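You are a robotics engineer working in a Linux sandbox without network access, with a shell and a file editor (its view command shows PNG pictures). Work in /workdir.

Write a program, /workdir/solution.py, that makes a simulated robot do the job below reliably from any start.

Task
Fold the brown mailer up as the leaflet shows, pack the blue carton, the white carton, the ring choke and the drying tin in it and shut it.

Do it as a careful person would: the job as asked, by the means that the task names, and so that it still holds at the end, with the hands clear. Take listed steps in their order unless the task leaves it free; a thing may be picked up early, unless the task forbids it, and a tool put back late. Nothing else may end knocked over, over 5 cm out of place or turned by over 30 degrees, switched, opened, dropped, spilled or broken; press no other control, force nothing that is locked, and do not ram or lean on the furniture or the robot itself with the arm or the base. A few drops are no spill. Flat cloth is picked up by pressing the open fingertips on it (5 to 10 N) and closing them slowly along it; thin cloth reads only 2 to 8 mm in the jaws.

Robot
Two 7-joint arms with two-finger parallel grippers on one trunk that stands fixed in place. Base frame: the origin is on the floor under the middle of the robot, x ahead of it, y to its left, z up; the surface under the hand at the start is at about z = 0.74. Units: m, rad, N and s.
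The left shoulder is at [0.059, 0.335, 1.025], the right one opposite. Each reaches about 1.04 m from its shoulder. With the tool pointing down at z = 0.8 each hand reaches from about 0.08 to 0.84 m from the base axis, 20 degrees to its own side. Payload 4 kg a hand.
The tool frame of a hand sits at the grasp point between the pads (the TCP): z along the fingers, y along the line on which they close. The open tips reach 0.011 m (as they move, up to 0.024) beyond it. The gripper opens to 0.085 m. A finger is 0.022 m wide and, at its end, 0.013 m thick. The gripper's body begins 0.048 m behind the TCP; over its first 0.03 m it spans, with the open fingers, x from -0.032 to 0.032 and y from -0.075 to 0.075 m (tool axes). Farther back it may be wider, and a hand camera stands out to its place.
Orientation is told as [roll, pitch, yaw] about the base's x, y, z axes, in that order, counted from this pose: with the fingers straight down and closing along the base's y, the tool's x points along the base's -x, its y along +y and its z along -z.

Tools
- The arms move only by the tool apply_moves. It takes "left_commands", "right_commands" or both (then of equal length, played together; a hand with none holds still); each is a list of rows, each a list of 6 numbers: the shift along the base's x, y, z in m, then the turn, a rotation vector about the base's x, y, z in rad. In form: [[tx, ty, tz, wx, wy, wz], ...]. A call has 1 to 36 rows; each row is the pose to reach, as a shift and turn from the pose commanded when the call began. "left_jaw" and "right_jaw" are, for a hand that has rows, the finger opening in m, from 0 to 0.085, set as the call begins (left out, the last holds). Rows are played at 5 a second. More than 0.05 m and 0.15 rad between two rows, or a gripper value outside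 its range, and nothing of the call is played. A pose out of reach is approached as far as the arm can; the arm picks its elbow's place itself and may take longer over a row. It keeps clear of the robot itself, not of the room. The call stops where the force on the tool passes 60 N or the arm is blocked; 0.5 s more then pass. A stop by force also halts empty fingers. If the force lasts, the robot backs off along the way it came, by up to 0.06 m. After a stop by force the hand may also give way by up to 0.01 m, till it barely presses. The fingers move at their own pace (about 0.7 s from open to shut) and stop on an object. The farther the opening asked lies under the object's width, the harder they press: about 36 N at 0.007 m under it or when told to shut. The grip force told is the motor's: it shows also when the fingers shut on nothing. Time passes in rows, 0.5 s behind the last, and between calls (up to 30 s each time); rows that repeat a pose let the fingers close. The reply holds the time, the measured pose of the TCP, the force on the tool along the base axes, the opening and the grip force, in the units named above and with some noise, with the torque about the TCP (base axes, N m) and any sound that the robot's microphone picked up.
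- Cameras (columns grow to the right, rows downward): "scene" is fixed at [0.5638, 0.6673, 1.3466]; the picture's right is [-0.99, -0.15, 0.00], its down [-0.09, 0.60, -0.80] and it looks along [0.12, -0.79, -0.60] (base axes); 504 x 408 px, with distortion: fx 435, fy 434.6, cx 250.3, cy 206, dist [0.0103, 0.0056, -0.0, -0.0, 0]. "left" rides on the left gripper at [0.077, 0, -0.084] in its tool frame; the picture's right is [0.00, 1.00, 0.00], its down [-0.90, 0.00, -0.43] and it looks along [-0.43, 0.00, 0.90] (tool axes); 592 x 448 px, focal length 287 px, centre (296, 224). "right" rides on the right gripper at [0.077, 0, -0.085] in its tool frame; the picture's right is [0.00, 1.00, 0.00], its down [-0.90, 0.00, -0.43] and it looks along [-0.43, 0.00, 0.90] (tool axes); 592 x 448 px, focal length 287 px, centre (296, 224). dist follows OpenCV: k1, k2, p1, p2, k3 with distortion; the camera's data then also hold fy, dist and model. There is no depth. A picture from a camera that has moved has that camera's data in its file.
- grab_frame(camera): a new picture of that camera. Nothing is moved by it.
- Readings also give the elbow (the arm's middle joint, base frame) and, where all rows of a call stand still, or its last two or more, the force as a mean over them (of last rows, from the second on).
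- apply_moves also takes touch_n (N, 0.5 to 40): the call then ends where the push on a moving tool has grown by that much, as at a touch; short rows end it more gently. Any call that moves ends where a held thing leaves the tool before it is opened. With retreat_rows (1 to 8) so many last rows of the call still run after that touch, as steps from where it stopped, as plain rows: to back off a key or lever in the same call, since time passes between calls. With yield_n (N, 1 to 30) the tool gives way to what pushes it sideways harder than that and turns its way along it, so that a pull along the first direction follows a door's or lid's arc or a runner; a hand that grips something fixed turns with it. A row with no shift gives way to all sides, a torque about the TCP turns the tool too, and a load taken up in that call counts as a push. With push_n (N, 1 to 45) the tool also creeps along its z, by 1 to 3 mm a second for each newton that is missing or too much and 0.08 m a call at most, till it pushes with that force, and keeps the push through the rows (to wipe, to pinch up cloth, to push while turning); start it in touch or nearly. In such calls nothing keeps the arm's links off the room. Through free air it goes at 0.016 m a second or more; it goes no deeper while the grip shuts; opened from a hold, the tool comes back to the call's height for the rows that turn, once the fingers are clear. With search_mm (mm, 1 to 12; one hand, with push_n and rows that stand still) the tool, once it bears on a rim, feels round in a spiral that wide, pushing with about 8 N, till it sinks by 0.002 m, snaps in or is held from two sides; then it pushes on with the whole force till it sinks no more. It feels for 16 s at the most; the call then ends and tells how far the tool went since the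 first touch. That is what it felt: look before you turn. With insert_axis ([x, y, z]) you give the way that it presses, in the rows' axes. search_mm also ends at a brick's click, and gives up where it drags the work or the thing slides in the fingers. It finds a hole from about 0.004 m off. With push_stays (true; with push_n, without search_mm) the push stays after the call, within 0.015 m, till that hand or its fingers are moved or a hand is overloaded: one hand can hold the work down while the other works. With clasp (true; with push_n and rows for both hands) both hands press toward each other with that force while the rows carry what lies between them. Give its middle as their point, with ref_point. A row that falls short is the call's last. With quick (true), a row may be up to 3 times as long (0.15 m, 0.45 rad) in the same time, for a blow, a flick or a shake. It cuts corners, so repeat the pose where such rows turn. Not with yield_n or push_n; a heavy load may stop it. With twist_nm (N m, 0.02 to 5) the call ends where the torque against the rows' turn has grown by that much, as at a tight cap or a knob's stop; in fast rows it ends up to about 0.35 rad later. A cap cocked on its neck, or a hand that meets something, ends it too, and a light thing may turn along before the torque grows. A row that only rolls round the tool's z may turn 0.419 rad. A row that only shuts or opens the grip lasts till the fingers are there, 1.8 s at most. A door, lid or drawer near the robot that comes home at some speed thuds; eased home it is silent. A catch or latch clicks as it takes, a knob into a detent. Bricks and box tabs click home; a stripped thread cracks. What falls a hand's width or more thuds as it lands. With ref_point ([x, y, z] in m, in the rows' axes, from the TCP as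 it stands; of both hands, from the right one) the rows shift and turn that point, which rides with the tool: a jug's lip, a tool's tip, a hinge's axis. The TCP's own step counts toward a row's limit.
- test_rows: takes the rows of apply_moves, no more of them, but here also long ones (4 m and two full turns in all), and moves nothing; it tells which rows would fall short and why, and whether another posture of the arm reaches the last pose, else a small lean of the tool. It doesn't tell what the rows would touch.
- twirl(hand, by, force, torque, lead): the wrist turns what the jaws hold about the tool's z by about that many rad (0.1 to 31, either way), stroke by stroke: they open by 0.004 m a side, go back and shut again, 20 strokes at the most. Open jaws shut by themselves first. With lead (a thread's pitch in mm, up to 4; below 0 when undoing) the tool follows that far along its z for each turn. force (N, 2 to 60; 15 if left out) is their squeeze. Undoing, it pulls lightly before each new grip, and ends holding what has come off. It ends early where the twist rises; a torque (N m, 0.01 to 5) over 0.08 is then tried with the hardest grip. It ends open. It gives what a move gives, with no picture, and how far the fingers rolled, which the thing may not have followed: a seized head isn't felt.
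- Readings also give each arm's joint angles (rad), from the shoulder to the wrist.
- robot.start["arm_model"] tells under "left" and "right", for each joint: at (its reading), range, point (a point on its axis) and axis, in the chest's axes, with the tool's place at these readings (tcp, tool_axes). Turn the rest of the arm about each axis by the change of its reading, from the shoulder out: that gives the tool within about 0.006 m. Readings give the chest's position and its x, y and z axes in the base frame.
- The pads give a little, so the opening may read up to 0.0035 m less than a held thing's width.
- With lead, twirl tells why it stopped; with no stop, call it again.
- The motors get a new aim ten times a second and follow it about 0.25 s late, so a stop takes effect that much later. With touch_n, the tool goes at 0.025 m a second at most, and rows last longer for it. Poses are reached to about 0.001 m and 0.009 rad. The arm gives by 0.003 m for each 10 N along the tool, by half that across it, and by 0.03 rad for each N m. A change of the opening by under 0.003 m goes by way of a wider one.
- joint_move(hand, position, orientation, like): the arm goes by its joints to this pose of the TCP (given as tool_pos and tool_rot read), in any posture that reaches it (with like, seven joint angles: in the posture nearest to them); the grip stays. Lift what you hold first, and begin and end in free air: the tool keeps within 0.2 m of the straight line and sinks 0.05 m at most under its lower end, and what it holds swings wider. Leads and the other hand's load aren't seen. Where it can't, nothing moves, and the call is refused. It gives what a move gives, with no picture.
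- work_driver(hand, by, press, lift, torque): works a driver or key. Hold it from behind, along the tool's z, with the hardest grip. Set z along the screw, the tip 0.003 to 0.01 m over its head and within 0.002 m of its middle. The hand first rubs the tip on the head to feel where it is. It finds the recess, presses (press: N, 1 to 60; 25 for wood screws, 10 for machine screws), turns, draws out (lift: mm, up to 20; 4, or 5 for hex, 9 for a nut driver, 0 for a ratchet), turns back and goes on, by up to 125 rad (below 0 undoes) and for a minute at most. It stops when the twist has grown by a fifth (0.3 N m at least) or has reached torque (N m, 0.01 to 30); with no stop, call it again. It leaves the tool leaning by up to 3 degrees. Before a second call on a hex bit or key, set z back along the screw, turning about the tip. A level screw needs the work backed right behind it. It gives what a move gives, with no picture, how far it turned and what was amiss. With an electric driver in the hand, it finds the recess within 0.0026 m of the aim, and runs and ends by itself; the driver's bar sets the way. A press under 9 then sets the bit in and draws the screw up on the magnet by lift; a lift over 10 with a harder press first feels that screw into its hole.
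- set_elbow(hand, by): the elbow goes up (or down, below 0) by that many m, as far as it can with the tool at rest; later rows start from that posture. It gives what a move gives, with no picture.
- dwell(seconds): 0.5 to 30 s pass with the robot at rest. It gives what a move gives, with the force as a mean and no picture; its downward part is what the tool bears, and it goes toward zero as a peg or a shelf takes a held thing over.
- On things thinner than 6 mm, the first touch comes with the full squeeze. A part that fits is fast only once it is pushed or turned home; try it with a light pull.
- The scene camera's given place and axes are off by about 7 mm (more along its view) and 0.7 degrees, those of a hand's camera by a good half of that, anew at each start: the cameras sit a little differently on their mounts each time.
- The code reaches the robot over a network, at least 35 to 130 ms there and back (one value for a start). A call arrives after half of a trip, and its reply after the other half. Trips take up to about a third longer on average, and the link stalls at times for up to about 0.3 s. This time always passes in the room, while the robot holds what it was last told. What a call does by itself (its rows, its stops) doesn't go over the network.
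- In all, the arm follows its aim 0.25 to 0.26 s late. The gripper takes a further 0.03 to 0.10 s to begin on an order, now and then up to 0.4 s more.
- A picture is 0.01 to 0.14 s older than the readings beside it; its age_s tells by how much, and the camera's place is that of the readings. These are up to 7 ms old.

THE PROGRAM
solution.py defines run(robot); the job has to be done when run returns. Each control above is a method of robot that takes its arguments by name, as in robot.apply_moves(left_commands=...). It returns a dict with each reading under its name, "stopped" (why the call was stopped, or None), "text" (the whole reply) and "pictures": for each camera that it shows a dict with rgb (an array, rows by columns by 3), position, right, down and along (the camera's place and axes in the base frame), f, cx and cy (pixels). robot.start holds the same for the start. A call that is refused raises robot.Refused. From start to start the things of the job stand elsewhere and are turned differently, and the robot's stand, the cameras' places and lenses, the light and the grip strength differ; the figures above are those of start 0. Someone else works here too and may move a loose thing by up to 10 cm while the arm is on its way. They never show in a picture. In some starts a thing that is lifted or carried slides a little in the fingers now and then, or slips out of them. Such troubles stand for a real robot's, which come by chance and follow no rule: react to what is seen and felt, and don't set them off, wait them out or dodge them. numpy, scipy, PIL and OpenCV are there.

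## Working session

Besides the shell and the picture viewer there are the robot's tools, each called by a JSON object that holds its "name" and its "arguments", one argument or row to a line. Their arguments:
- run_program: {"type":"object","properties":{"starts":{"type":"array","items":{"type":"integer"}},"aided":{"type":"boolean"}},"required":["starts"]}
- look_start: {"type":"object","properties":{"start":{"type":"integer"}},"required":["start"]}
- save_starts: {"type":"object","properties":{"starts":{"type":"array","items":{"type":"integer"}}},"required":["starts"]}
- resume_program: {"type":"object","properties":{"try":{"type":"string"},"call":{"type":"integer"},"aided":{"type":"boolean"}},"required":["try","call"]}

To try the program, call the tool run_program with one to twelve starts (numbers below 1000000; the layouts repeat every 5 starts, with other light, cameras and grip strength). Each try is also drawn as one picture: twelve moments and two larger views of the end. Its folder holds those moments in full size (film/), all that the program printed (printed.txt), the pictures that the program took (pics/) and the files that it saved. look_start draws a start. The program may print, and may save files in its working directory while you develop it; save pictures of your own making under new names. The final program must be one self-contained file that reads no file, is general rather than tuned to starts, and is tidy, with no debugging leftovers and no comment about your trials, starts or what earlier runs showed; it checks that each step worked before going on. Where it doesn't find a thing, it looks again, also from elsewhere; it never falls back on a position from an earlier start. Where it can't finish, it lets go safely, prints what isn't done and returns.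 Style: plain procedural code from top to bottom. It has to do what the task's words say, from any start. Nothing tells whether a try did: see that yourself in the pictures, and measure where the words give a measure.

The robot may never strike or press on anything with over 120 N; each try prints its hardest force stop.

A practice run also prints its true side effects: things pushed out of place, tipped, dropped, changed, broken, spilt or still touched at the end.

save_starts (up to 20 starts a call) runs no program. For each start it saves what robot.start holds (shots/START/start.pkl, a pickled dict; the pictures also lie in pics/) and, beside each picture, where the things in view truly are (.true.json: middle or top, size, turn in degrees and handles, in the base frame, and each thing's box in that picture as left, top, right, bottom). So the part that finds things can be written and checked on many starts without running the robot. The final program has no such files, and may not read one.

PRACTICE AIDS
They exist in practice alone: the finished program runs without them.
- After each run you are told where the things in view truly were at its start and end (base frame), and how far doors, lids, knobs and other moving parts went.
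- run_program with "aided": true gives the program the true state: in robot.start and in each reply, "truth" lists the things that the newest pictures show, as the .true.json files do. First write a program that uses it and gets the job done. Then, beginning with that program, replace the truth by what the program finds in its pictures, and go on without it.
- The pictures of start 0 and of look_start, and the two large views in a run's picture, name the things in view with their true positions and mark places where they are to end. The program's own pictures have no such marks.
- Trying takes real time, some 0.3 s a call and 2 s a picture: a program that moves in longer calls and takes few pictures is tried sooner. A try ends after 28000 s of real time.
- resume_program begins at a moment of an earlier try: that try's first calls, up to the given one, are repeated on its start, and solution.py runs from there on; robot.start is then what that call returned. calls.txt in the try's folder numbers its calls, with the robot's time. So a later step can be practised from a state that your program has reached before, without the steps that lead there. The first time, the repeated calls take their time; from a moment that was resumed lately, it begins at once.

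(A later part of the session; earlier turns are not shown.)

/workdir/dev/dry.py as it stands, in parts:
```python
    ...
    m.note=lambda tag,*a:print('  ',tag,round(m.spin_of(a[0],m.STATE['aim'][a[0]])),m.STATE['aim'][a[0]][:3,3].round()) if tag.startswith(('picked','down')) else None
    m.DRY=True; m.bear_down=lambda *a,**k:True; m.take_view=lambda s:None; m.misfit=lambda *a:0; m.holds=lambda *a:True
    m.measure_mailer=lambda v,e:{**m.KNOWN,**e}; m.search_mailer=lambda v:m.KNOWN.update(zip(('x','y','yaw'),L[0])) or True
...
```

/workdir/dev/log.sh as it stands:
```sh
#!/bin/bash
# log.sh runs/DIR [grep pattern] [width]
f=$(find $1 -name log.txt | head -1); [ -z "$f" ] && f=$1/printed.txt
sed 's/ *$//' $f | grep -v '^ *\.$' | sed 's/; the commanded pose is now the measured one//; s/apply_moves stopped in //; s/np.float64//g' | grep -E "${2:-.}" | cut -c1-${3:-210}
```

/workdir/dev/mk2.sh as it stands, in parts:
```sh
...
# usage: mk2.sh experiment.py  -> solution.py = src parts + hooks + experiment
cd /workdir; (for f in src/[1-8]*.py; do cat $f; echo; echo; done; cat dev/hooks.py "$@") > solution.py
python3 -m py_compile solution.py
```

{"name": "run_program", "arguments": {
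  "starts": [30,31,34,38,43,47],
  "aided": true
}}

```text
start 30: the program ran to its end; ended at 801 s after 357 calls; force stops 0; side effects: none; picture: runs/046_start30/film.png
truly, at the start (base frame, m): brown mailer middle [0.61, -0.041, 0.741], turned -94.0 degrees; blue carton middle [0.639, -0.344, 0.751], turned -59.0 degrees; brown mailer inside top [0.614, -0.042, 0.743], turned -94.0 degrees; white carton middle [0.7, 0.284, 0.751], turned -94.0 degrees; ring choke middle [0.54, 0.218, 0.75], turned -106.0 degrees; drying tin middle [0.724, -0.274, 0.75], turned -81.0 degrees; brown mailer right front ear middle [0.514, -0.156, 0.741], turned to -0.0 degrees (shut 90.0, open 0.0); brown mailer right wall top middle [0.598, -0.201, 0.741], turned to 0.0 degrees (shut 90.0, open 0.0); brown mailer right inner wall middle [0.596, -0.233, 0.741], turned to 0.0 degrees (shut 90.0, open 0.0); brown mailer right outer wall middle [0.6, -0.169, 0.741], turned to -0.0 degrees (shut 90.0, open 0.0); brown mailer front wall middle [0.522, -0.035, 0.741], turned to 0.0 degrees (shut 90.0, open 0.0); brown mailer right back ear middle [0.687, -0.168, 0.741], turned to 0.0 degrees (shut 90.0, open 0.0); brown mailer back wall middle [0.698, -0.048, 0.741], turned to -0.0 degrees (shut 90.0, open 0.0); brown mailer left front ear middle [0.532, 0.086, 0.741], turned to -0.0 degrees (shut 90.0, open 0.0); brown mailer right lid wing middle [0.777, -0.162, 0.741], turned to 0.0 degrees (shut 90.0, open 0.0); brown mailer left inner wall middle [0.623, 0.15, 0.741], turned to 0.0 degrees (shut 90.0, open 0.0)
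truly, at the end (base frame, m): brown mailer right wall top middle [0.551, -0.098, 0.799], turned to 92.6 degrees (shut 90.0, open 0.0); brown mailer left wall top middle [0.556, 0.093, 0.799], turned to 93.0 degrees (shut 90.0, open 0.0); brown mailer right outer wall middle [0.551, -0.101, 0.771], turned to 89.5 degrees (shut 90.0, open 0.0); brown mailer left outer wall middle [0.556, 0.096, 0.771], turned to 89.5 degrees (shut 90.0, open 0.0); brown mailer right lid wing middle [0.551, -0.09, 0.776], turned to 88.9 degrees (shut 90.0, open 0.0); brown mailer right inner wall middle [0.551, -0.094, 0.771], turned to 86.7 degrees (shut 90.0, open 0.0); brown mailer left lid wing middle [0.555, 0.085, 0.776], turned to 88.9 degrees (shut 90.0, open 0.0); brown mailer lid middle [0.553, -0.003, 0.797], turned to 91.0 degrees (shut 90.0, open 0.0); brown mailer back wall middle [0.611, -0.004, 0.771], turned to 91.3 degrees (shut 90.0, open 0.0); brown mailer tuck flap middle [0.497, -0.001, 0.769], turned to 88.5 degrees (shut 90.0, open 0.0); brown mailer front wall middle [0.493, -0.001, 0.77], turned to 87.1 degrees (shut 90.0, open 0.0)
truly, parts that move: brown mailer right front ear turns from 90 (shut) to 0 (open) degrees: -0 at the start, -0 to 157.4 on the way, 89.5 at the end; brown mailer right wall top turns from 90 (shut) to 0 (open) degrees: 0 at the start, 0 to 99.2 on the way, 92.6 at the end; brown mailer right inner wall turns from 90 (shut) to 0 (open) degrees: 0 at the start, -0.1 to 109.3 on the way, 86.7 at the end; brown mailer right outer wall turns from 90 (shut) to 0 (open) degrees: -0 at the start, -0.1 to 90.5 on the way, 89.5 at the end; brown mailer front wall turns from 90 (shut) to 0 (open) degrees: 0 at the start, -3.8 to 122.3 on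 the way, 87.1 at the end; brown mailer right back ear turns from 90 (shut) to 0 (open) degrees: 0 at the start, -1.2 to 153 on the way, 89.5 at the end; brown mailer back wall turns from 90 (shut) to 0 (open) degrees: -0 at the start, -0.7 to 136 on the way, 91.3 at the end; brown mailer left front ear turns from 90 (shut) to 0 (open) degrees: -0 at the start, -0 to 159.6 on the way, 89.5 at the end
The mailer is folded, packed and shut.

start 31: the program ran to its end; ended at 845 s after 376 calls; force stops 0; side effects: none; picture: runs/046_start31/film.png
truly, at the start (base frame, m): brown mailer middle [0.608, -0.044, 0.741], turned -81.0 degrees; blue carton middle [0.581, -0.362, 0.751], turned -110.0 degrees; brown mailer inside top [0.612, -0.043, 0.743], turned -81.0 degrees; white carton middle [0.77, 0.188, 0.751], turned -76.0 degrees; ring choke middle [0.559, 0.285, 0.75], turned -83.0 degrees; drying tin middle [0.793, -0.295, 0.75], turned -68.0 degrees; brown mailer left inner wall middle [0.576, 0.145, 0.741], turned to 0.0 degrees (shut 90.0, open 0.0); brown mailer left wall top middle [0.582, 0.114, 0.741], turned to 0.0 degrees (shut 90.0, open 0.0); brown mailer right front ear middle [0.542, -0.178, 0.741], turned to -0.0 degrees (shut 90.0, open 0.0); brown mailer left front ear middle [0.502, 0.061, 0.741], turned to -0.0 degrees (shut 90.0, open 0.0); brown mailer left outer wall middle [0.587, 0.082, 0.741], turned to -0.0 degrees (shut 90.0, open 0.0); brown mailer right wall top middle [0.634, -0.202, 0.741], turned to 0.0 degrees (shut 90.0, open 0.0); brown mailer right inner wall middle [0.639, -0.233, 0.741], turned to 0.0 degrees (shut 90.0, open 0.0); brown mailer right outer wall middle [0.629, -0.17, 0.741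], turned to -0.0 degrees (shut 90.0, open 0.0); brown mailer front wall middle [0.521, -0.058, 0.741], turned to 0.0 degrees (shut 90.0, open 0.0); brown mailer left back ear middle [0.673, 0.09, 0.741], turned to 0.0 degrees (shut 90.0, open 0.0)
truly, at the end (base frame, m): brown mailer right wall top middle [0.554, -0.098, 0.799], turned to 92.5 degrees (shut 90.0, open 0.0); brown mailer left wall top middle [0.551, 0.092, 0.799], turned to 92.8 degrees (shut 90.0, open 0.0); brown mailer right outer wall middle [0.554, -0.101, 0.771], turned to 89.5 degrees (shut 90.0, open 0.0); brown mailer left outer wall middle [0.551, 0.096, 0.771], turned to 89.5 degrees (shut 90.0, open 0.0); brown mailer right lid wing middle [0.554, -0.09, 0.776], turned to 88.9 degrees (shut 90.0, open 0.0); brown mailer right inner wall middle [0.554, -0.094, 0.771], turned to 86.8 degrees (shut 90.0, open 0.0); brown mailer left lid wing middle [0.551, 0.084, 0.776], turned to 89.6 degrees (shut 90.0, open 0.0); brown mailer lid middle [0.553, -0.003, 0.797], turned to 91.0 degrees (shut 90.0, open 0.0); brown mailer back wall middle [0.611, -0.002, 0.771], turned to 91.3 degrees (shut 90.0, open 0.0); brown mailer tuck flap middle [0.496, -0.004, 0.769], turned to 88.5 degrees (shut 90.0, open 0.0); brown mailer front wall middle [0.492, -0.004, 0.77], turned to 86.7 degrees (shut 90.0, open 0.0)
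truly, parts that move: brown mailer left inner wall turns from 90 (shut) to 0 (open) degrees: 0 at the start, 0 to 108.8 on the way, 86.5 at the end; brown mailer left wall top turns from 90 (shut) to 0 (open) degrees: 0 at the start, -0.2 to 98.9 on the way, 92.8 at the end; brown mailer right front ear turns from 90 (shut) to 0 (open) degrees: -0 at the start, -0 to 157.2 on the way, 89.5 at the end; brown mailer left front ear turns from 90 (shut) to 0 (open) degrees: -0 at the start, -0 to 159.1 on the way, 89.6 at the end; brown mailer left outer wall turns from 90 (shut) to 0 (open) degrees: -0 at the start, -0.1 to 90.5 on the way, 89.5 at the end; brown mailer right wall top turns from 90 (shut) to 0 (open) degrees: 0 at the start, -0.1 to 98.9 on the way, 92.5 at the end; brown mailer right inner wall turns from 90 (shut) to 0 (open) degrees: 0 at the start, 0 to 109.9 on the way, 86.8 at the end; brown mailer right outer wall turns from 90 (shut) to 0 (open) degrees: -0 at the start, -0 to 90.5 on the way, 89.5 at the end
The mailer is folded, packed and shut.

start 34: the program ran to its end; ended at 811 s after 354 calls; force stops 0; side effects: none; picture: runs/046_start34/film.png
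truly, at the start (base frame, m): brown mailer middle [0.623, -0.051, 0.741], turned -75.0 degrees; blue carton middle [0.657, -0.328, 0.751], turned -86.0 degrees; brown mailer inside top [0.627, -0.05, 0.743], turned -75.0 degrees; white carton middle [0.665, 0.294, 0.751], turned -85.0 degrees; ring choke middle [0.595, 0.332, 0.75], turned -82.0 degrees; drying tin middle [0.754, -0.322, 0.75], turned -123.0 degrees; brown mailer right front ear middle [0.572, -0.191, 0.741], turned to -0.0 degrees (shut 90.0, open 0.0); brown mailer left inner wall middle [0.572, 0.134, 0.741], turned to 0.0 degrees (shut 90.0, open 0.0); brown mailer front wall middle [0.538, -0.074, 0.741], turned to 0.0 degrees (shut 90.0, open 0.0); brown mailer right outer wall middle [0.657, -0.174, 0.741], turned to -0.0 degrees (shut 90.0, open 0.0); brown mailer right wall top middle [0.666, -0.205, 0.741], turned to 0.0 degrees (shut 90.0, open 0.0); brown mailer right inner wall middle [0.674, -0.235, 0.741], turned to 0.0 degrees (shut 90.0, open 0.0); brown mailer left wall top middle [0.58, 0.103, 0.741], turned to 0.0 degrees (shut 90.0, open 0.0); brown mailer left outer wall middle [0.589, 0.072, 0.741], turned to -0.0 degrees (shut 90.0, open 0.0); brown mailer left front ear middle [0.507, 0.043, 0.741], turned to -0.0 degrees (shut 90.0, open 0.0); brown mailer left back ear middle [0.674, 0.089, 0.741], turned to 0.0 degrees (shut 90.0, open 0.0)
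truly, at the end (base frame, m): brown mailer left wall top middle [0.556, 0.092, 0.799], turned to 93.3 degrees (shut 90.0, open 0.0); brown mailer right wall top middle [0.558, -0.098, 0.799], turned to 92.5 degrees (shut 90.0, open 0.0); brown mailer left outer wall middle [0.556, 0.095, 0.771], turned to 89.5 degrees (shut 90.0, open 0.0); brown mailer right outer wall middle [0.558, -0.102, 0.771], turned to 89.5 degrees (shut 90.0, open 0.0); brown mailer left lid wing middle [0.556, 0.084, 0.776], turned to 88.9 degrees (shut 90.0, open 0.0); brown mailer right lid wing middle [0.558, -0.091, 0.776], turned to 88.9 degrees (shut 90.0, open 0.0); brown mailer lid middle [0.557, -0.003, 0.797], turned to 91.0 degrees (shut 90.0, open 0.0); brown mailer back wall middle [0.616, -0.003, 0.771], turned to 91.3 degrees (shut 90.0, open 0.0); brown mailer tuck flap middle [0.501, -0.004, 0.769], turned to 88.5 degrees (shut 90.0, open 0.0); brown mailer front wall middle [0.497, -0.004, 0.77], turned to 87.2 degrees (shut 90.0, open 0.0)
truly, parts that move: brown mailer right front ear turns from 90 (shut) to 0 (open) degrees: -0 at the start, -0 to 158.4 on the way, 89.5 at the end; brown mailer left inner wall turns from 90 (shut) to 0 (open) degrees: 0 at the start, 0 to 109.3 on the way, 86 at the end; brown mailer front wall turns from 90 (shut) to 0 (open) degrees: 0 at the start, -3.5 to 122.6 on the way, 87.2 at the end; brown mailer right outer wall turns from 90 (shut) to 0 (open) degrees: -0 at the start, -0 to 90.5 on the way, 89.5 at the end; brown mailer right wall top turns from 90 (shut) to 0 (open) degrees: 0 at the start, 0 to 98.8 on the way, 92.5 at the end; brown mailer right inner wall turns from 90 (shut) to 0 (open) degrees: 0 at the start,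 0 to 109.9 on the way, 86.8 at the end; brown mailer left wall top turns from 90 (shut) to 0 (open) degrees: 0 at the start, -0.1 to 99 on the way, 93.3 at the end; brown mailer left outer wall turns from 90 (shut) to 0 (open) degrees: -0 at the start, -0.1 to 90.5 on the way, 89.5 at the end
The mailer is folded, packed and shut.

start 38: the program ran to its end; ended at 864 s after 386 calls; force stops 0; side effects: none; picture: runs/046_start38/film.png
truly, at the start (base frame, m): brown mailer middle [0.608, 0.033, 0.741], turned -82.0 degrees; blue carton middle [0.525, -0.219, 0.751], turned -78.0 degrees; brown mailer inside top [0.612, 0.033, 0.743], turned -82.0 degrees; white carton middle [0.835, 0.248, 0.751], turned -58.0 degrees; ring choke middle [0.612, 0.37, 0.75], turned -106.0 degrees; drying tin middle [0.772, -0.23, 0.75], turned -68.0 degrees; brown mailer left inner wall middle [0.582, 0.222, 0.741], turned to 0.0 degrees (shut 90.0, open 0.0); brown mailer left front ear middle [0.505, 0.141, 0.741], turned to -0.0 degrees (shut 90.0, open 0.0); brown mailer left wall top middle [0.586, 0.191, 0.741], turned to 0.0 degrees (shut 90.0, open 0.0); brown mailer left outer wall middle [0.59, 0.159, 0.741], turned to -0.0 degrees (shut 90.0, open 0.0); brown mailer right front ear middle [0.538, -0.099, 0.741], turned to -0.0 degrees (shut 90.0, open 0.0); brown mailer left back ear middle [0.677, 0.164, 0.741], turned to 0.0 degrees (shut 90.0, open 0.0); brown mailer front wall middle [0.521, 0.021, 0.741], turned to 0.0 degrees (shut 90.0, open 0.0); brown mailer right outer wall middle [0.625, -0.094, 0.741], turned to -0.0 degrees (shut 90.0, open 0.0); brown mailer right wall top middle [0.629, -0.126, 0.741], turned to 0.0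 degrees (shut 90.0, open 0.0); brown mailer right inner wall middle [0.634, -0.157, 0.741], turned to 0.0 degrees (shut 90.0, open 0.0)
truly, at the end (base frame, m): brown mailer left wall top middle [0.558, 0.095, 0.799], turned to 93.0 degrees (shut 90.0, open 0.0); brown mailer right wall top middle [0.553, -0.095, 0.799], turned to 92.9 degrees (shut 90.0, open 0.0); brown mailer left outer wall middle [0.558, 0.098, 0.771], turned to 89.5 degrees (shut 90.0, open 0.0); brown mailer right outer wall middle [0.553, -0.099, 0.771], turned to 89.5 degrees (shut 90.0, open 0.0); brown mailer left lid wing middle [0.558, 0.087, 0.776], turned to 88.9 degrees (shut 90.0, open 0.0); brown mailer right lid wing middle [0.553, -0.088, 0.776], turned to 88.9 degrees (shut 90.0, open 0.0); brown mailer left inner wall middle [0.558, 0.091, 0.771], turned to 86.3 degrees (shut 90.0, open 0.0); brown mailer right inner wall middle [0.553, -0.092, 0.771], turned to 86.4 degrees (shut 90.0, open 0.0); brown mailer lid middle [0.556, 0.0, 0.797], turned to 91.0 degrees (shut 90.0, open 0.0); brown mailer back wall middle [0.614, -0.002, 0.771], turned to 91.3 degrees (shut 90.0, open 0.0); brown mailer tuck flap middle [0.499, 0.001, 0.769], turned to 88.6 degrees (shut 90.0, open 0.0); brown mailer front wall middle [0.495, 0.001, 0.77], turned to 87.7 degrees (shut 90.0, open 0.0)
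truly, parts that move: brown mailer left inner wall turns from 90 (shut) to 0 (open) degrees: 0 at the start, -0.1 to 109 on the way, 86.3 at the end; brown mailer left front ear turns from 90 (shut) to 0 (open) degrees: -0 at the start, -0 to 159 on the way, 89.6 at the end; brown mailer left wall top turns from 90 (shut) to 0 (open) degrees: 0 at the start, -0.1 to 99.1 on the way, 93 at the end; brown mailer left outer wall turns from 90 (shut) to 0 (open) degrees: -0 at the start, -0 to 90.4 on the way, 89.5 at the end; brown mailer right front ear turns from 90 (shut) to 0 (open) degrees: -0 at the start, -0 to 158.2 on the way, 89.5 at the end; brown mailer left back ear turns from 90 (shut) to 0 (open) degrees: 0 at the start, -3.6 to 151.2 on the way, 89.5 at the end; brown mailer front wall turns from 90 (shut) to 0 (open) degrees: 0 at the start, -3.8 to 123.9 on the way, 87.7 at the end; brown mailer right outer wall turns from 90 (shut) to 0 (open) degrees: -0 at the start, -0 to 90.5 on the way, 89.5 at the end
Trying to pack the ring choke: the ring choke slipped out of the fingers.
The mailer is folded, packed and shut.

start 43: the program ran to its end; ended at 841 s after 366 calls; force stops 0; side effects: none; picture: runs/046_start43/film.png
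truly, at the start (base frame, m): brown mailer middle [0.608, 0.032, 0.741], turned -82.0 degrees; blue carton middle [0.524, -0.219, 0.751], turned -78.0 degrees; brown mailer inside top [0.612, 0.033, 0.743], turned -82.0 degrees; white carton middle [0.835, 0.248, 0.751], turned -58.0 degrees; ring choke middle [0.612, 0.37, 0.75], turned -106.0 degrees; drying tin middle [0.772, -0.231, 0.75], turned -69.0 degrees; brown mailer right front ear middle [0.538, -0.099, 0.741], turned to -0.0 degrees (shut 90.0, open 0.0); brown mailer right inner wall middle [0.634, -0.158, 0.741], turned to 0.0 degrees (shut 90.0, open 0.0); brown mailer right wall top middle [0.629, -0.126, 0.741], turned to 0.0 degrees (shut 90.0, open 0.0); brown mailer right outer wall middle [0.625, -0.094, 0.741], turned to -0.0 degrees (shut 90.0, open 0.0); brown mailer front wall middle [0.521, 0.02, 0.741], turned to 0.0 degrees (shut 90.0, open 0.0); brown mailer right back ear middle [0.71, -0.076, 0.741], turned to 0.0 degrees (shut 90.0, open 0.0); brown mailer left inner wall middle [0.582, 0.222, 0.741], turned to 0.0 degrees (shut 90.0, open 0.0); brown mailer left front ear middle [0.505, 0.14, 0.741], turned to -0.0 degrees (shut 90.0, open 0.0); brown mailer left wall top middle [0.586, 0.191, 0.741], turned to 0.0 degrees (shut 90.0, open 0.0); brown mailer left outer wall middle [0.59, 0.159, 0.741], turned to -0.0 degrees (shut 90.0, open 0.0)
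truly, at the end (base frame, m): brown mailer right wall top middle [0.562, -0.094, 0.799], turned to 92.4 degrees (shut 90.0, open 0.0); brown mailer left wall top middle [0.564, 0.096, 0.799], turned to 93.0 degrees (shut 90.0, open 0.0); brown mailer right outer wall middle [0.562, -0.097, 0.771], turned to 89.5 degrees (shut 90.0, open 0.0); brown mailer left outer wall middle [0.564, 0.1, 0.771], turned to 89.5 degrees (shut 90.0, open 0.0); brown mailer right lid wing middle [0.562, -0.086, 0.776], turned to 88.9 degrees (shut 90.0, open 0.0); brown mailer left lid wing middle [0.564, 0.088, 0.776], turned to 88.9 degrees (shut 90.0, open 0.0); brown mailer lid middle [0.564, 0.001, 0.797], turned to 91.0 degrees (shut 90.0, open 0.0); brown mailer back wall middle [0.622, 0.0, 0.771], turned to 91.3 degrees (shut 90.0, open 0.0); brown mailer tuck flap middle [0.507, 0.002, 0.769], turned to 88.5 degrees (shut 90.0, open 0.0); brown mailer front wall middle [0.503, 0.002, 0.77], turned to 87.1 degrees (shut 90.0, open 0.0)
truly, parts that move: brown mailer right front ear turns from 90 (shut) to 0 (open) degrees: -0 at the start, -0 to 157.6 on the way, 89.5 at the end; brown mailer right inner wall turns from 90 (shut) to 0 (open) degrees: 0 at the start, 0 to 108.9 on the way, 86.9 at the end; brown mailer right wall top turns from 90 (shut) to 0 (open) degrees: 0 at the start, -0.1 to 99.1 on the way, 92.4 at the end; brown mailer right outer wall turns from 90 (shut) to 0 (open) degrees: -0 at the start, -0 to 90.5 on the way, 89.5 at the end; brown mailer front wall turns from 90 (shut) to 0 (open) degrees: 0 at the start, -3.7 to 121.3 on the way, 87.1 at the end; brown mailer right back ear turns from 90 (shut) to 0 (open) degrees: 0 at the start, -1.2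 to 157.4 on the way, 89.5 at the end; brown mailer left inner wall turns from 90 (shut) to 0 (open) degrees: 0 at the start, 0 to 100 on the way, 86.3 at the end; brown mailer left front ear turns from 90 (shut) to 0 (open) degrees: -0 at the start, -0 to 164.2 on the way, 89.6 at the end
The mailer is folded, packed and shut.

start 47: the program ran to its end; ended at 825 s after 355 calls; force stops 0; side effects: none; picture: runs/046_start47/film.png
truly, at the start (base frame, m): brown mailer middle [0.602, 0.003, 0.741], turned -96.0 degrees; blue carton middle [0.609, -0.319, 0.751], turned -85.0 degrees; brown mailer inside top [0.606, 0.002, 0.743], turned -96.0 degrees; white carton middle [0.649, 0.289, 0.751], turned -58.0 degrees; ring choke middle [0.727, 0.217, 0.75], turned -57.0 degrees; drying tin middle [0.731, -0.298, 0.75], turned -84.0 degrees; brown mailer right inner wall middle [0.581, -0.188, 0.741], turned to 0.0 degrees (shut 90.0, open 0.0); brown mailer right wall top middle [0.585, -0.156, 0.741], turned to 0.0 degrees (shut 90.0, open 0.0); brown mailer right front ear middle [0.503, -0.108, 0.741], turned to -0.0 degrees (shut 90.0, open 0.0); brown mailer right outer wall middle [0.588, -0.124, 0.741], turned to -0.0 degrees (shut 90.0, open 0.0); brown mailer right back ear middle [0.675, -0.127, 0.741], turned to 0.0 degrees (shut 90.0, open 0.0); brown mailer front wall middle [0.515, 0.012, 0.741], turned to 0.0 degrees (shut 90.0, open 0.0)
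truly, at the end (base frame, m): brown mailer right wall top middle [0.551, -0.093, 0.799], turned to 92.6 degrees (shut 90.0, open 0.0); brown mailer left wall top middle [0.554, 0.097, 0.799], turned to 92.9 degrees (shut 90.0, open 0.0); brown mailer right outer wall middle [0.551, -0.097, 0.771], turned to 89.5 degrees (shut 90.0, open 0.0); brown mailer left outer wall middle [0.554, 0.1, 0.771], turned to 89.5 degrees (shut 90.0, open 0.0); brown mailer right lid wing middle [0.551, -0.085, 0.776], turned to 90.7 degrees (shut 90.0, open 0.0); brown mailer right inner wall middle [0.551, -0.09, 0.771], turned to 86.7 degrees (shut 90.0, open 0.0); brown mailer left lid wing middle [0.554, 0.089, 0.776], turned to 89.3 degrees (shut 90.0, open 0.0); brown mailer lid middle [0.553, 0.002, 0.797], turned to 91.0 degrees (shut 90.0, open 0.0); brown mailer back wall middle [0.611, 0.001, 0.771], turned to 91.3 degrees (shut 90.0, open 0.0); brown mailer tuck flap middle [0.496, 0.003, 0.769], turned to 88.5 degrees (shut 90.0, open 0.0); brown mailer front wall middle [0.492, 0.003, 0.77], turned to 87.4 degrees (shut 90.0, open 0.0)
truly, parts that move: brown mailer right inner wall turns from 90 (shut) to 0 (open) degrees: 0 at the start, 0 to 109.8 on the way, 86.7 at the end; brown mailer right wall top turns from 90 (shut) to 0 (open) degrees: 0 at the start, -0.2 to 99.1 on the way, 92.6 at the end; brown mailer right front ear turns from 90 (shut) to 0 (open) degrees: -0 at the start, -0 to 154.8 on the way, 89.5 at the end; brown mailer right outer wall turns from 90 (shut) to 0 (open) degrees: -0 at the start, -0 to 90.5 on the way, 89.5 at the end; brown mailer right back ear turns from 90 (shut) to 0 (open) degrees: 0 at the start, -1.2 to 153.1 on the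 way, 89.5 at the end; brown mailer front wall turns from 90 (shut) to 0 (open) degrees: 0 at the start, -3.5 to 121.7 on the way, 87.4 at the end; brown mailer left inner wall turns from 90 (shut) to 0 (open) degrees: 0 at the start, 0 to 109.2 on the way, 86.4 at the end; brown mailer left wall top turns from 90 (shut) to 0 (open) degrees: 0 at the start, -0.1 to 98.7 on the way, 92.9 at the end
The mailer is folded, packed and shut.
```

```bash
cd /workdir; cp -r src /workdir/src_046; sed -i 's/m.DRY=True;/m.DRY=True; m.pinch=lambda s,p:m.set_jaw(s,0);/' dev/dry.py; for r in runs/046*/; do echo == $r; dev/log.sh $r . 330 | awk '/shut_lid/{f=1} f' | sed -E 's/ (LBE|LFE|RBE|RFE|LOW|ROW|FW|LIW|RIW|LWT|RWT|BW)=[0-9.]+//g; s/ e-?0\.[0-9]+//g; s/\| l \[[^|]*//' | sed -n '2p;5p;10,12p' | cut -c1-130; done; dev/log.sh runs/046_start43 . 330 | awk '/lock_side \[1\]/{f=1} /pack_item/{f=0} f' | sed -E 's/ (LBE|LFE|RBE|RFE|ROW|RIW|RWT)=[0-9.]+//g; s/ e-?0\.[0-9]+//g' | cut -c1-200
```

```text
== runs/046_start30/
[332] 742s holding | LLW=88.7 M[553, -1, 741] y-1 t0
[342] 768s led | r [-51, -11, 133] F[1.4, 1.6, 0.8] w75.8 | L=46.5 LLW=88.7 RLW=87.7 TF=52.4 M[553, -1, 741] y-1 t0
   !347 row 6 (right hand): the held thing left the tool
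[348] 780s led | r [-36, -10, 78] F[1.5, -0.8, 2.9] w48.4 | L=74.7 LLW=88.9 RLW=88.5 TF=99.3 M[553, -3, 741] y-1 t0
[349] 783s shut | r [-39, -9, 58] F[0.8, -2.0, 4.7] w48.4 | L=91.0 LLW=89.1 TF=88.5 M[553, -3, 741] y-1 t0
== runs/046_start31/
[351] 789s holding | LLW=89.7 RLW=87.9 M[554, -1, 741] y0 t0
[361] 814s led | r [-51, -10, 132] F[0.4, 0.7, 1.6] w75.2 | L=47.1 LLW=89.6 RLW=87.9 TF=53.8 M[554, -2, 741] y0 t0
   !366 row 6 (right hand): the held thing left the tool
[367] 826s led | r [-35, -9, 77] F[0.9, 1.3, 2.5] w48.8 | L=74.8 LLW=89.6 RLW=88.5 TF=99.1 M[553, -2, 741] y1 t0
[368] 828s shut | r [-39, -11, 58] F[-1.3, 0.1, 5.7] w49.5 | L=91.0 LLW=89.6 TF=88.5 M[553, -2, 741] y1 t0
== runs/046_start34/
[330] 754s holding | LLW=88.3 M[556, -2, 741] y1 t0
[340] 780s led | r [-50, -11, 133] F[0.9, 1.0, 1.7] w75.7 | L=46.0 LLW=88.7 RLW=88.3 TF=55.5 M[557, -3, 741] y1 t0
[345] 790s led | r [-35, -10, 77] F[2.4, 0.6, 2.6] w48.8 | L=74.7 LLW=88.9 RLW=88.5 TF=99.4 M[557, -3, 741] y1 t0
[346] 793s shut | r [-38, -10, 57] F[0.2, -0.3, 4.0] w48.2 | L=91.0 LLW=89.0 TF=88.5 M[557, -3, 741] y1 t0
[348] 799s off | L=91.0 LLW=89.1 TF=88.5 M[557, -3, 741] y1 t0
== runs/046_start38/
[362] 808s holding | LLW=88.7 M[555, 1, 741] y-1 t0
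[372] 834s led | r [-50, -9, 133] F[-0.2, 0.3, 2.6] w75.7 | L=45.7 LLW=88.7 RLW=88.9 TF=53.4 M[555, 0, 741] y-1 t0
[377] 844s led | r [-35, -11, 77] F[2.1, 0.6, 2.8] w48.3 | L=74.8 LLW=88.9 RLW=88.9 TF=99.7 M[555, 0, 741] y-1 t0
[378] 847s shut | r [-38, -11, 57] F[1.1, -0.3, 5.8] w48.3 | L=91.0 LLW=89.1 TF=88.5 M[555, 0, 741] y-1 t0
[380] 853s off | L=91.0 LLW=89.1 TF=88.5 M[556, 0, 741] y-1 t0
== runs/046_start43/
[342] 783s holding | LLW=88.1 M[562, 2, 741] y-1 t0
[352] 810s led | r [-50, -10, 134] F[-0.1, -0.4, 1.8] w75.3 | L=46.1 LLW=88.7 RLW=88.5 TF=53.6 M[563, 2, 741] y-1 t0
[357] 821s led | r [-35, -8, 76] F[2.6, 0.0, 2.3] w48.3 | L=76.2 LLW=89.0 RLW=88.6 TF=98.8 M[563, 1, 741] y-1 t0
[358] 823s shut | r [-39, -10, 57] F[-1.0, -0.7, 6.3] w48.3 | L=91.0 LLW=89.1 TF=88.5 M[563, 1, 741] y-1 t0
[360] 830s off | L=91.0 LLW=89.1 TF=88.5 M[563, 1, 741] y-1 t0
== runs/046_start47/
[330] 768s holding | LLW=89.4 M[552, 4, 741] y-1 t0
[340] 794s led | r [-51, -9, 133] F[1.0, 1.5, 3.3] w75.7 | L=46.2 LLW=89.3 RLW=90.8 TF=54.8 M[553, 3, 741] y-1 t0
   !345 row 7 (right hand): the held thing left the tool
[346] 805s led | r [-35, -10, 76] F[2.5, -0.4, 2.5] w48.5 | L=75.2 LLW=89.3 RLW=90.7 TF=99.3 M[552, 2, 741] y-1 t0
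[347] 808s shut | r [-40, -10, 58] F[-0.2, -1.0, 4.8] w48.6 | L=91.0 LLW=89.3 TF=88.5 M[552, 2, 741] y-1 t0
STEP [184] lock_side [1] 0
[187] 441s pinched | r [-62, -20, 26] F[-0.2, 0.1, 2.7] w3.2 | BW=90.2 FW=87.6 M[556, 2, 741] y0 t0
[188] 442s pressed | r [-61, -20, 26] F[-1.3, 1.5, 6.6] w2.9 | BW=90.2 FW=87.6 M[557, 2, 742] y0 t0
[192] 454s rolled | l [-1, 82, 12] F[0.1, -1.5, 0.6] w45.7 | r [-60, -19, 25] F[-0.7, -1.2, 7.7] w2.9 | FW=87.6 LIW=50.0 LOW=90.1 LWT=98.8 M[558, 2, 742] y0 t0
   !195 row 4 (left hand): the held thing left the tool
   !197 apply_moves  heard: click, click heard: click, click
[197] 462s close | l [-1, 93, 14] F[1.7, -1.8, -0.1] w9.5 | r [-59, -19, 25] F[-0.1, 0.8, 7.1] w2.9 | FW=87.4 LIW=99.4 LOW=89.7 LWT=81.0 M[559, 2, 741] y0 t0
[198] 463s firm | l [-1, 93, 14] F[-0.3, -1.3, 0.2] w9.5 | r [-59, -19, 25] F[-1.6, 1.3, 7.8] w2.9 | FW=87.4 LIW=99.4 LOW=89.7 LWT=81.0 M[559, 2, 741] y0 t0
[200] 466s drag | l [0, 93, 9] F[-0.6, -1.4, 5.2] w9.5 | r [-59, -19, 25] F[-0.7, 2.3, 6.3] w2.9 | FW=87.4 LIW=97.9 LOW=89.6 LWT=82.5 M[559, 2, 741] y0 t0
[202] 469s open | l [-1, 82, 13] F[-0.1, -0.6, 0.2] w45.5 | r [-59, -19, 25] F[0.0, 1.0, 7.2] w2.9 | FW=87.4 LIW=96.8 LOW=89.6 LWT=82.4 M[559, 2, 741] y0 t0
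[207] 479s press | l [0, 92, 64] F[-6.4, 6.0, 29.4] w0.0 | r [-59, -20, 24] F[1.4, 2.5, 4.4] w2.9 | FW=87.4 LIW=86.3 LOW=90.5 LWT=93.7 M[559, 2, 741] y0 t0
[208] 480s borne | l [0, 92, 64] F[-6.7, 7.2, 35.1] w0.0 | r [-59, -20, 24] F[0.3, 0.8, 5.3] w2.9 | FW=87.4 LIW=86.1 LOW=90.5 LWT=93.9 M[559, 2, 741] y0 t0
LOOK [217] 497s q=0.07 (559,2,0.0) [-0.1  0.1  0. ] FW=87 BW=92(90) LOW=95(90) LWT=92(93) LIW=88
```

View /workdir/runs/046_start47/film.png

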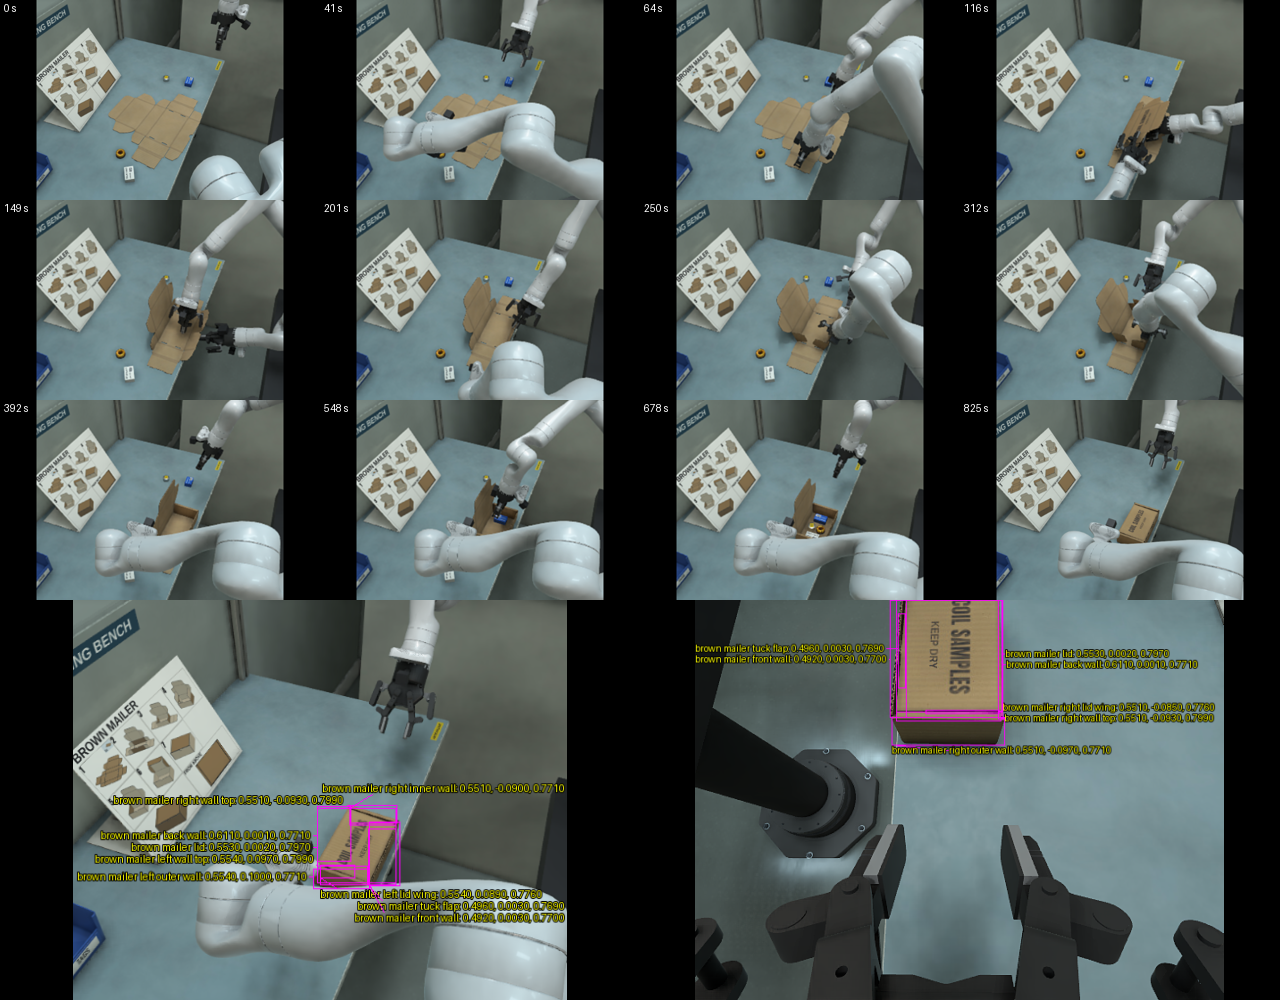

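```bash
cd /workdir; cat > src/00_head.py <<'E'
"""Fold the mailer blank into a box, pack the four items in it and shut it.

The hand cameras measure the mailer by fitting a model of its panels to their
pictures, and find the items by their tints.  After each step the mailer is
measured again; a step that did not work is done once more from what is seen.
"""
E
cat > dev/final.sh <<'E'
#!/bin/bash
# final.sh -> clean solution.py (no hooks, no notes)
cd /workdir; python3 - <<'P'
import glob,re
parts=[open(f).read().strip('\n') for f in sorted(glob.glob('src/[1-8]*.py'))]
s=open('src/00_head.py').read()+'\n'+'\n\n\n'.join(parts)+'\n'
s=re.sub(r'^ *note\(.*\n','',s,flags=re.M)
open('solution.py','w').write(s); compile(s,'solution.py','exec')
P
grep -n "note\|truth\|open(" solution.py; wc solution.py
E
chmod +x dev/final.sh; dev/final.sh; python3 -m pyflakes solution.py 2>&1 | head; cp solution.py clean_047.py
```

```text
1241:    """Measure the mailer, and note any loose item that shows somewhere new."""
 1311  7951 59433 solution.py
python3.13: No module named pyflakes
```

{"name": "run_program", "arguments": {
  "starts": [1050,2051,3052,4053,5054,6055,7056,8057,9058,10059]
}}

```text
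start 1050: the program ran to its end; ended at 775 s after 350 calls; force stops 0; side effects: none; picture: runs/047_start1050/film.png
truly, at the start (base frame, m): brown mailer middle [0.61, -0.042, 0.741], turned -94.0 degrees; blue carton middle [0.639, -0.344, 0.751], turned -59.0 degrees; brown mailer inside top [0.614, -0.042, 0.743], turned -94.0 degrees; white carton middle [0.701, 0.284, 0.751], turned -94.0 degrees; ring choke middle [0.54, 0.217, 0.75], turned -106.0 degrees; drying tin middle [0.724, -0.274, 0.75], turned -81.0 degrees; brown mailer right front ear middle [0.514, -0.156, 0.741], turned to -0.0 degrees (shut 90.0, open 0.0); brown mailer right inner wall middle [0.596, -0.233, 0.741], turned to 0.0 degrees (shut 90.0, open 0.0); brown mailer right wall top middle [0.598, -0.201, 0.741], turned to 0.0 degrees (shut 90.0, open 0.0); brown mailer right outer wall middle [0.6, -0.169, 0.741], turned to -0.0 degrees (shut 90.0, open 0.0); brown mailer front wall middle [0.522, -0.035, 0.741], turned to 0.0 degrees (shut 90.0, open 0.0); brown mailer right back ear middle [0.687, -0.169, 0.741], turned to 0.0 degrees (shut 90.0, open 0.0); brown mailer left front ear middle [0.532, 0.085, 0.741], turned to -0.0 degrees (shut 90.0, open 0.0); brown mailer back wall middle [0.698, -0.048, 0.741], turned to -0.0 degrees (shut 90.0, open 0.0); brown mailer left wall top middle [0.621, 0.118, 0.741], turned to 0.0 degrees (shut 90.0, open 0.0); brown mailer left inner wall middle [0.624, 0.149, 0.741], turned to 0.0 degrees (shut 90.0, open 0.0)
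truly, at the end (base frame, m): brown mailer left wall top middle [0.566, 0.09, 0.799], turned to 92.7 degrees (shut 90.0, open 0.0); brown mailer right wall top middle [0.561, -0.1, 0.799], turned to 92.8 degrees (shut 90.0, open 0.0); brown mailer left outer wall middle [0.566, 0.094, 0.771], turned to 89.5 degrees (shut 90.0, open 0.0); brown mailer right outer wall middle [0.561, -0.103, 0.771], turned to 89.5 degrees (shut 90.0, open 0.0); brown mailer left lid wing middle [0.565, 0.082, 0.777], turned to 90.4 degrees (shut 90.0, open 0.0); brown mailer right lid wing middle [0.561, -0.092, 0.777], turned to 88.9 degrees (shut 90.0, open 0.0); brown mailer left inner wall middle [0.566, 0.087, 0.771], turned to 86.6 degrees (shut 90.0, open 0.0); brown mailer lid middle [0.564, -0.005, 0.798], turned to 90.3 degrees (shut 90.0, open 0.0); brown mailer back wall middle [0.622, -0.006, 0.771], turned to 91.3 degrees (shut 90.0, open 0.0); brown mailer tuck flap middle [0.507, -0.003, 0.771], turned to 89.2 degrees (shut 90.0, open 0.0); brown mailer front wall middle [0.503, -0.003, 0.77], turned to 87.4 degrees (shut 90.0, open 0.0)
truly, parts that move: brown mailer right front ear turns from 90 (shut) to 0 (open) degrees: -0 at the start, -0 to 160 on the way, 89.5 at the end; brown mailer right inner wall turns from 90 (shut) to 0 (open) degrees: 0 at the start, -0.1 to 109.6 on the way, 86.5 at the end; brown mailer right wall top turns from 90 (shut) to 0 (open) degrees: 0 at the start, 0 to 99 on the way, 92.8 at the end; brown mailer right outer wall turns from 90 (shut) to 0 (open) degrees: -0 at the start, -0 to 90.5 on the way, 89.5 at the end; brown mailer front wall turns from 90 (shut) to 0 (open) degrees: 0 at the start, -3.8 to 123.5 on the way, 87.4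 at the end; brown mailer right back ear turns from 90 (shut) to 0 (open) degrees: 0 at the start, -1.2 to 154.9 on the way, 89.5 at the end; brown mailer left front ear turns from 90 (shut) to 0 (open) degrees: -0 at the start, -0 to 160.3 on the way, 89.5 at the end; brown mailer back wall turns from 90 (shut) to 0 (open) degrees: -0 at the start, -0.7 to 135.8 on the way, 91.3 at the end
The mailer is folded, packed and shut.

start 2051: the program ran to its end; ended at 871 s after 389 calls; force stops 0; side effects: none; picture: runs/047_start2051/film.png
truly, at the start (base frame, m): brown mailer middle [0.608, -0.044, 0.741], turned -81.0 degrees; blue carton middle [0.581, -0.362, 0.751], turned -110.0 degrees; brown mailer inside top [0.612, -0.043, 0.743], turned -81.0 degrees; white carton middle [0.77, 0.188, 0.751], turned -76.0 degrees; ring choke middle [0.559, 0.285, 0.75], turned -83.0 degrees; drying tin middle [0.793, -0.295, 0.75], turned -68.0 degrees; brown mailer left inner wall middle [0.576, 0.145, 0.741], turned to 0.0 degrees (shut 90.0, open 0.0); brown mailer left wall top middle [0.582, 0.114, 0.741], turned to 0.0 degrees (shut 90.0, open 0.0); brown mailer left front ear middle [0.502, 0.061, 0.741], turned to -0.0 degrees (shut 90.0, open 0.0); brown mailer left outer wall middle [0.587, 0.082, 0.741], turned to -0.0 degrees (shut 90.0, open 0.0); brown mailer right front ear middle [0.542, -0.178, 0.741], turned to -0.0 degrees (shut 90.0, open 0.0); brown mailer right wall top middle [0.634, -0.202, 0.741], turned to 0.0 degrees (shut 90.0, open 0.0); brown mailer right inner wall middle [0.639, -0.233, 0.741], turned to 0.0 degrees (shut 90.0, open 0.0); brown mailer left back ear middle [0.673, 0.09, 0.741], turned to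 0.0 degrees (shut 90.0, open 0.0); brown mailer right outer wall middle [0.629, -0.17, 0.741], turned to -0.0 degrees (shut 90.0, open 0.0); brown mailer front wall middle [0.521, -0.058, 0.741], turned to 0.0 degrees (shut 90.0, open 0.0)
truly, at the end (base frame, m): brown mailer right wall top middle [0.55, -0.098, 0.799], turned to 92.7 degrees (shut 90.0, open 0.0); brown mailer left wall top middle [0.554, 0.092, 0.799], turned to 92.2 degrees (shut 90.0, open 0.0); brown mailer left outer wall middle [0.554, 0.095, 0.771], turned to 89.5 degrees (shut 90.0, open 0.0); brown mailer right outer wall middle [0.55, -0.102, 0.771], turned to 89.5 degrees (shut 90.0, open 0.0); brown mailer right lid wing middle [0.55, -0.091, 0.776], turned to 88.9 degrees (shut 90.0, open 0.0); brown mailer left lid wing middle [0.554, 0.084, 0.776], turned to 89.2 degrees (shut 90.0, open 0.0); brown mailer right inner wall middle [0.55, -0.095, 0.771], turned to 86.6 degrees (shut 90.0, open 0.0); brown mailer left inner wall middle [0.554, 0.088, 0.771], turned to 87.1 degrees (shut 90.0, open 0.0); brown mailer lid middle [0.552, -0.003, 0.797], turned to 91.0 degrees (shut 90.0, open 0.0); brown mailer back wall middle [0.61, -0.005, 0.771], turned to 91.3 degrees (shut 90.0, open 0.0); brown mailer tuck flap middle [0.496, -0.002, 0.769], turned to 88.5 degrees (shut 90.0, open 0.0); brown mailer front wall middle [0.492, -0.002, 0.77], turned to 87.5 degrees (shut 90.0, open 0.0)
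truly, parts that move: brown mailer left inner wall turns from 90 (shut) to 0 (open) degrees: 0 at the start, 0 to 110.2 on the way, 87.1 at the end; brown mailer left wall top turns from 90 (shut) to 0 (open) degrees: 0 at the start, -0.2 to 98.7 on the way, 92.2 at the end; brown mailer left front ear turns from 90 (shut) to 0 (open) degrees: -0 at the start, -0 to 157.9 on the way, 89.6 at the end; brown mailer left outer wall turns from 90 (shut) to 0 (open) degrees: -0 at the start, -0 to 90.5 on the way, 89.5 at the end; brown mailer right front ear turns from 90 (shut) to 0 (open) degrees: -0 at the start, -0 to 157.9 on the way, 89.5 at the end; brown mailer right wall top turns from 90 (shut) to 0 (open) degrees: 0 at the start, 0 to 99 on the way, 92.7 at the end; brown mailer right inner wall turns from 90 (shut) to 0 (open) degrees: 0 at the start, 0 to 110.4 on the way, 86.6 at the end; brown mailer left back ear turns from 90 (shut) to 0 (open) degrees: 0 at the start, -3.2 to 153.7 on the way, 89.5 at the end
Trying to shut the lid: the lid does not follow the fingers.
The mailer is folded, packed and shut.

start 3052: the program ran to its end; ended at 831 s after 400 calls; force stops 0; side effects: none; picture: runs/047_start3052/film.png
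truly, at the start (base frame, m): brown mailer middle [0.602, 0.003, 0.741], turned -96.0 degrees; blue carton middle [0.609, -0.319, 0.751], turned -85.0 degrees; brown mailer inside top [0.606, 0.002, 0.743], turned -96.0 degrees; white carton middle [0.649, 0.289, 0.751], turned -58.0 degrees; ring choke middle [0.727, 0.217, 0.75], turned -57.0 degrees; drying tin middle [0.731, -0.298, 0.75], turned -84.0 degrees; brown mailer left front ear middle [0.529, 0.133, 0.741], turned to -0.0 degrees (shut 90.0, open 0.0); brown mailer left inner wall middle [0.623, 0.193, 0.741], turned to 0.0 degrees (shut 90.0, open 0.0); brown mailer left wall top middle [0.62, 0.162, 0.741], turned to 0.0 degrees (shut 90.0, open 0.0); brown mailer left outer wall middle [0.616, 0.13, 0.741], turned to -0.0 degrees (shut 90.0, open 0.0); brown mailer front wall middle [0.515, 0.012, 0.741], turned to 0.0 degrees (shut 90.0, open 0.0); brown mailer left back ear middle [0.702, 0.114, 0.741], turned to 0.0 degrees (shut 90.0, open 0.0); brown mailer right inner wall middle [0.581, -0.188, 0.741], turned to 0.0 degrees (shut 90.0, open 0.0); brown mailer right wall top middle [0.585, -0.156, 0.741], turned to 0.0 degrees (shut 90.0, open 0.0); brown mailer right front ear middle [0.503, -0.108, 0.741], turned to -0.0 degrees (shut 90.0, open 0.0); brown mailer right outer wall middle [0.588, -0.124, 0.741], turned to -0.0 degrees (shut 90.0, open 0.0)
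truly, at the end (base frame, m): brown mailer middle [0.553, -0.003, 0.741], turned -90.0 degrees; blue carton middle [0.555, -0.059, 0.754], turned -3.0 degrees; brown mailer inside top [0.557, -0.003, 0.743], turned -90.0 degrees; white carton middle [0.56, 0.056, 0.754], turned -7.0 degrees; ring choke middle [0.535, -0.002, 0.753], turned -81.0 degrees; drying tin middle [0.601, -0.139, 0.75], turned 10.0 degrees; brown mailer right lid wing middle [0.616, -0.112, 0.858], turned to 0.0 degrees (shut 90.0, open 0.0); brown mailer left lid wing middle [0.618, 0.105, 0.858], turned to 0.8 degrees (shut 90.0, open 0.0); brown mailer right wall top middle [0.552, -0.098, 0.799], turned to 92.8 degrees (shut 90.0, open 0.0); brown mailer left wall top middle [0.554, 0.092, 0.799], turned to 93.1 degrees (shut 90.0, open 0.0); brown mailer right outer wall middle [0.552, -0.101, 0.771], turned to 89.5 degrees (shut 90.0, open 0.0); brown mailer left outer wall middle [0.554, 0.096, 0.771], turned to 89.5 degrees (shut 90.0, open 0.0); brown mailer right back ear middle [0.586, -0.098, 0.77], turned to 89.5 degrees (shut 90.0, open 0.0); brown mailer left back ear middle [0.588, 0.092, 0.77], turned to 89.5 degrees (shut 90.0, open 0.0); brown mailer right inner wall middle [0.552, -0.094, 0.771], turned to 86.4 degrees (shut 90.0, open 0.0); brown mailer left inner wall middle [0.554, 0.089, 0.771], turned to 86.2 degrees (shut 90.0, open 0.0)
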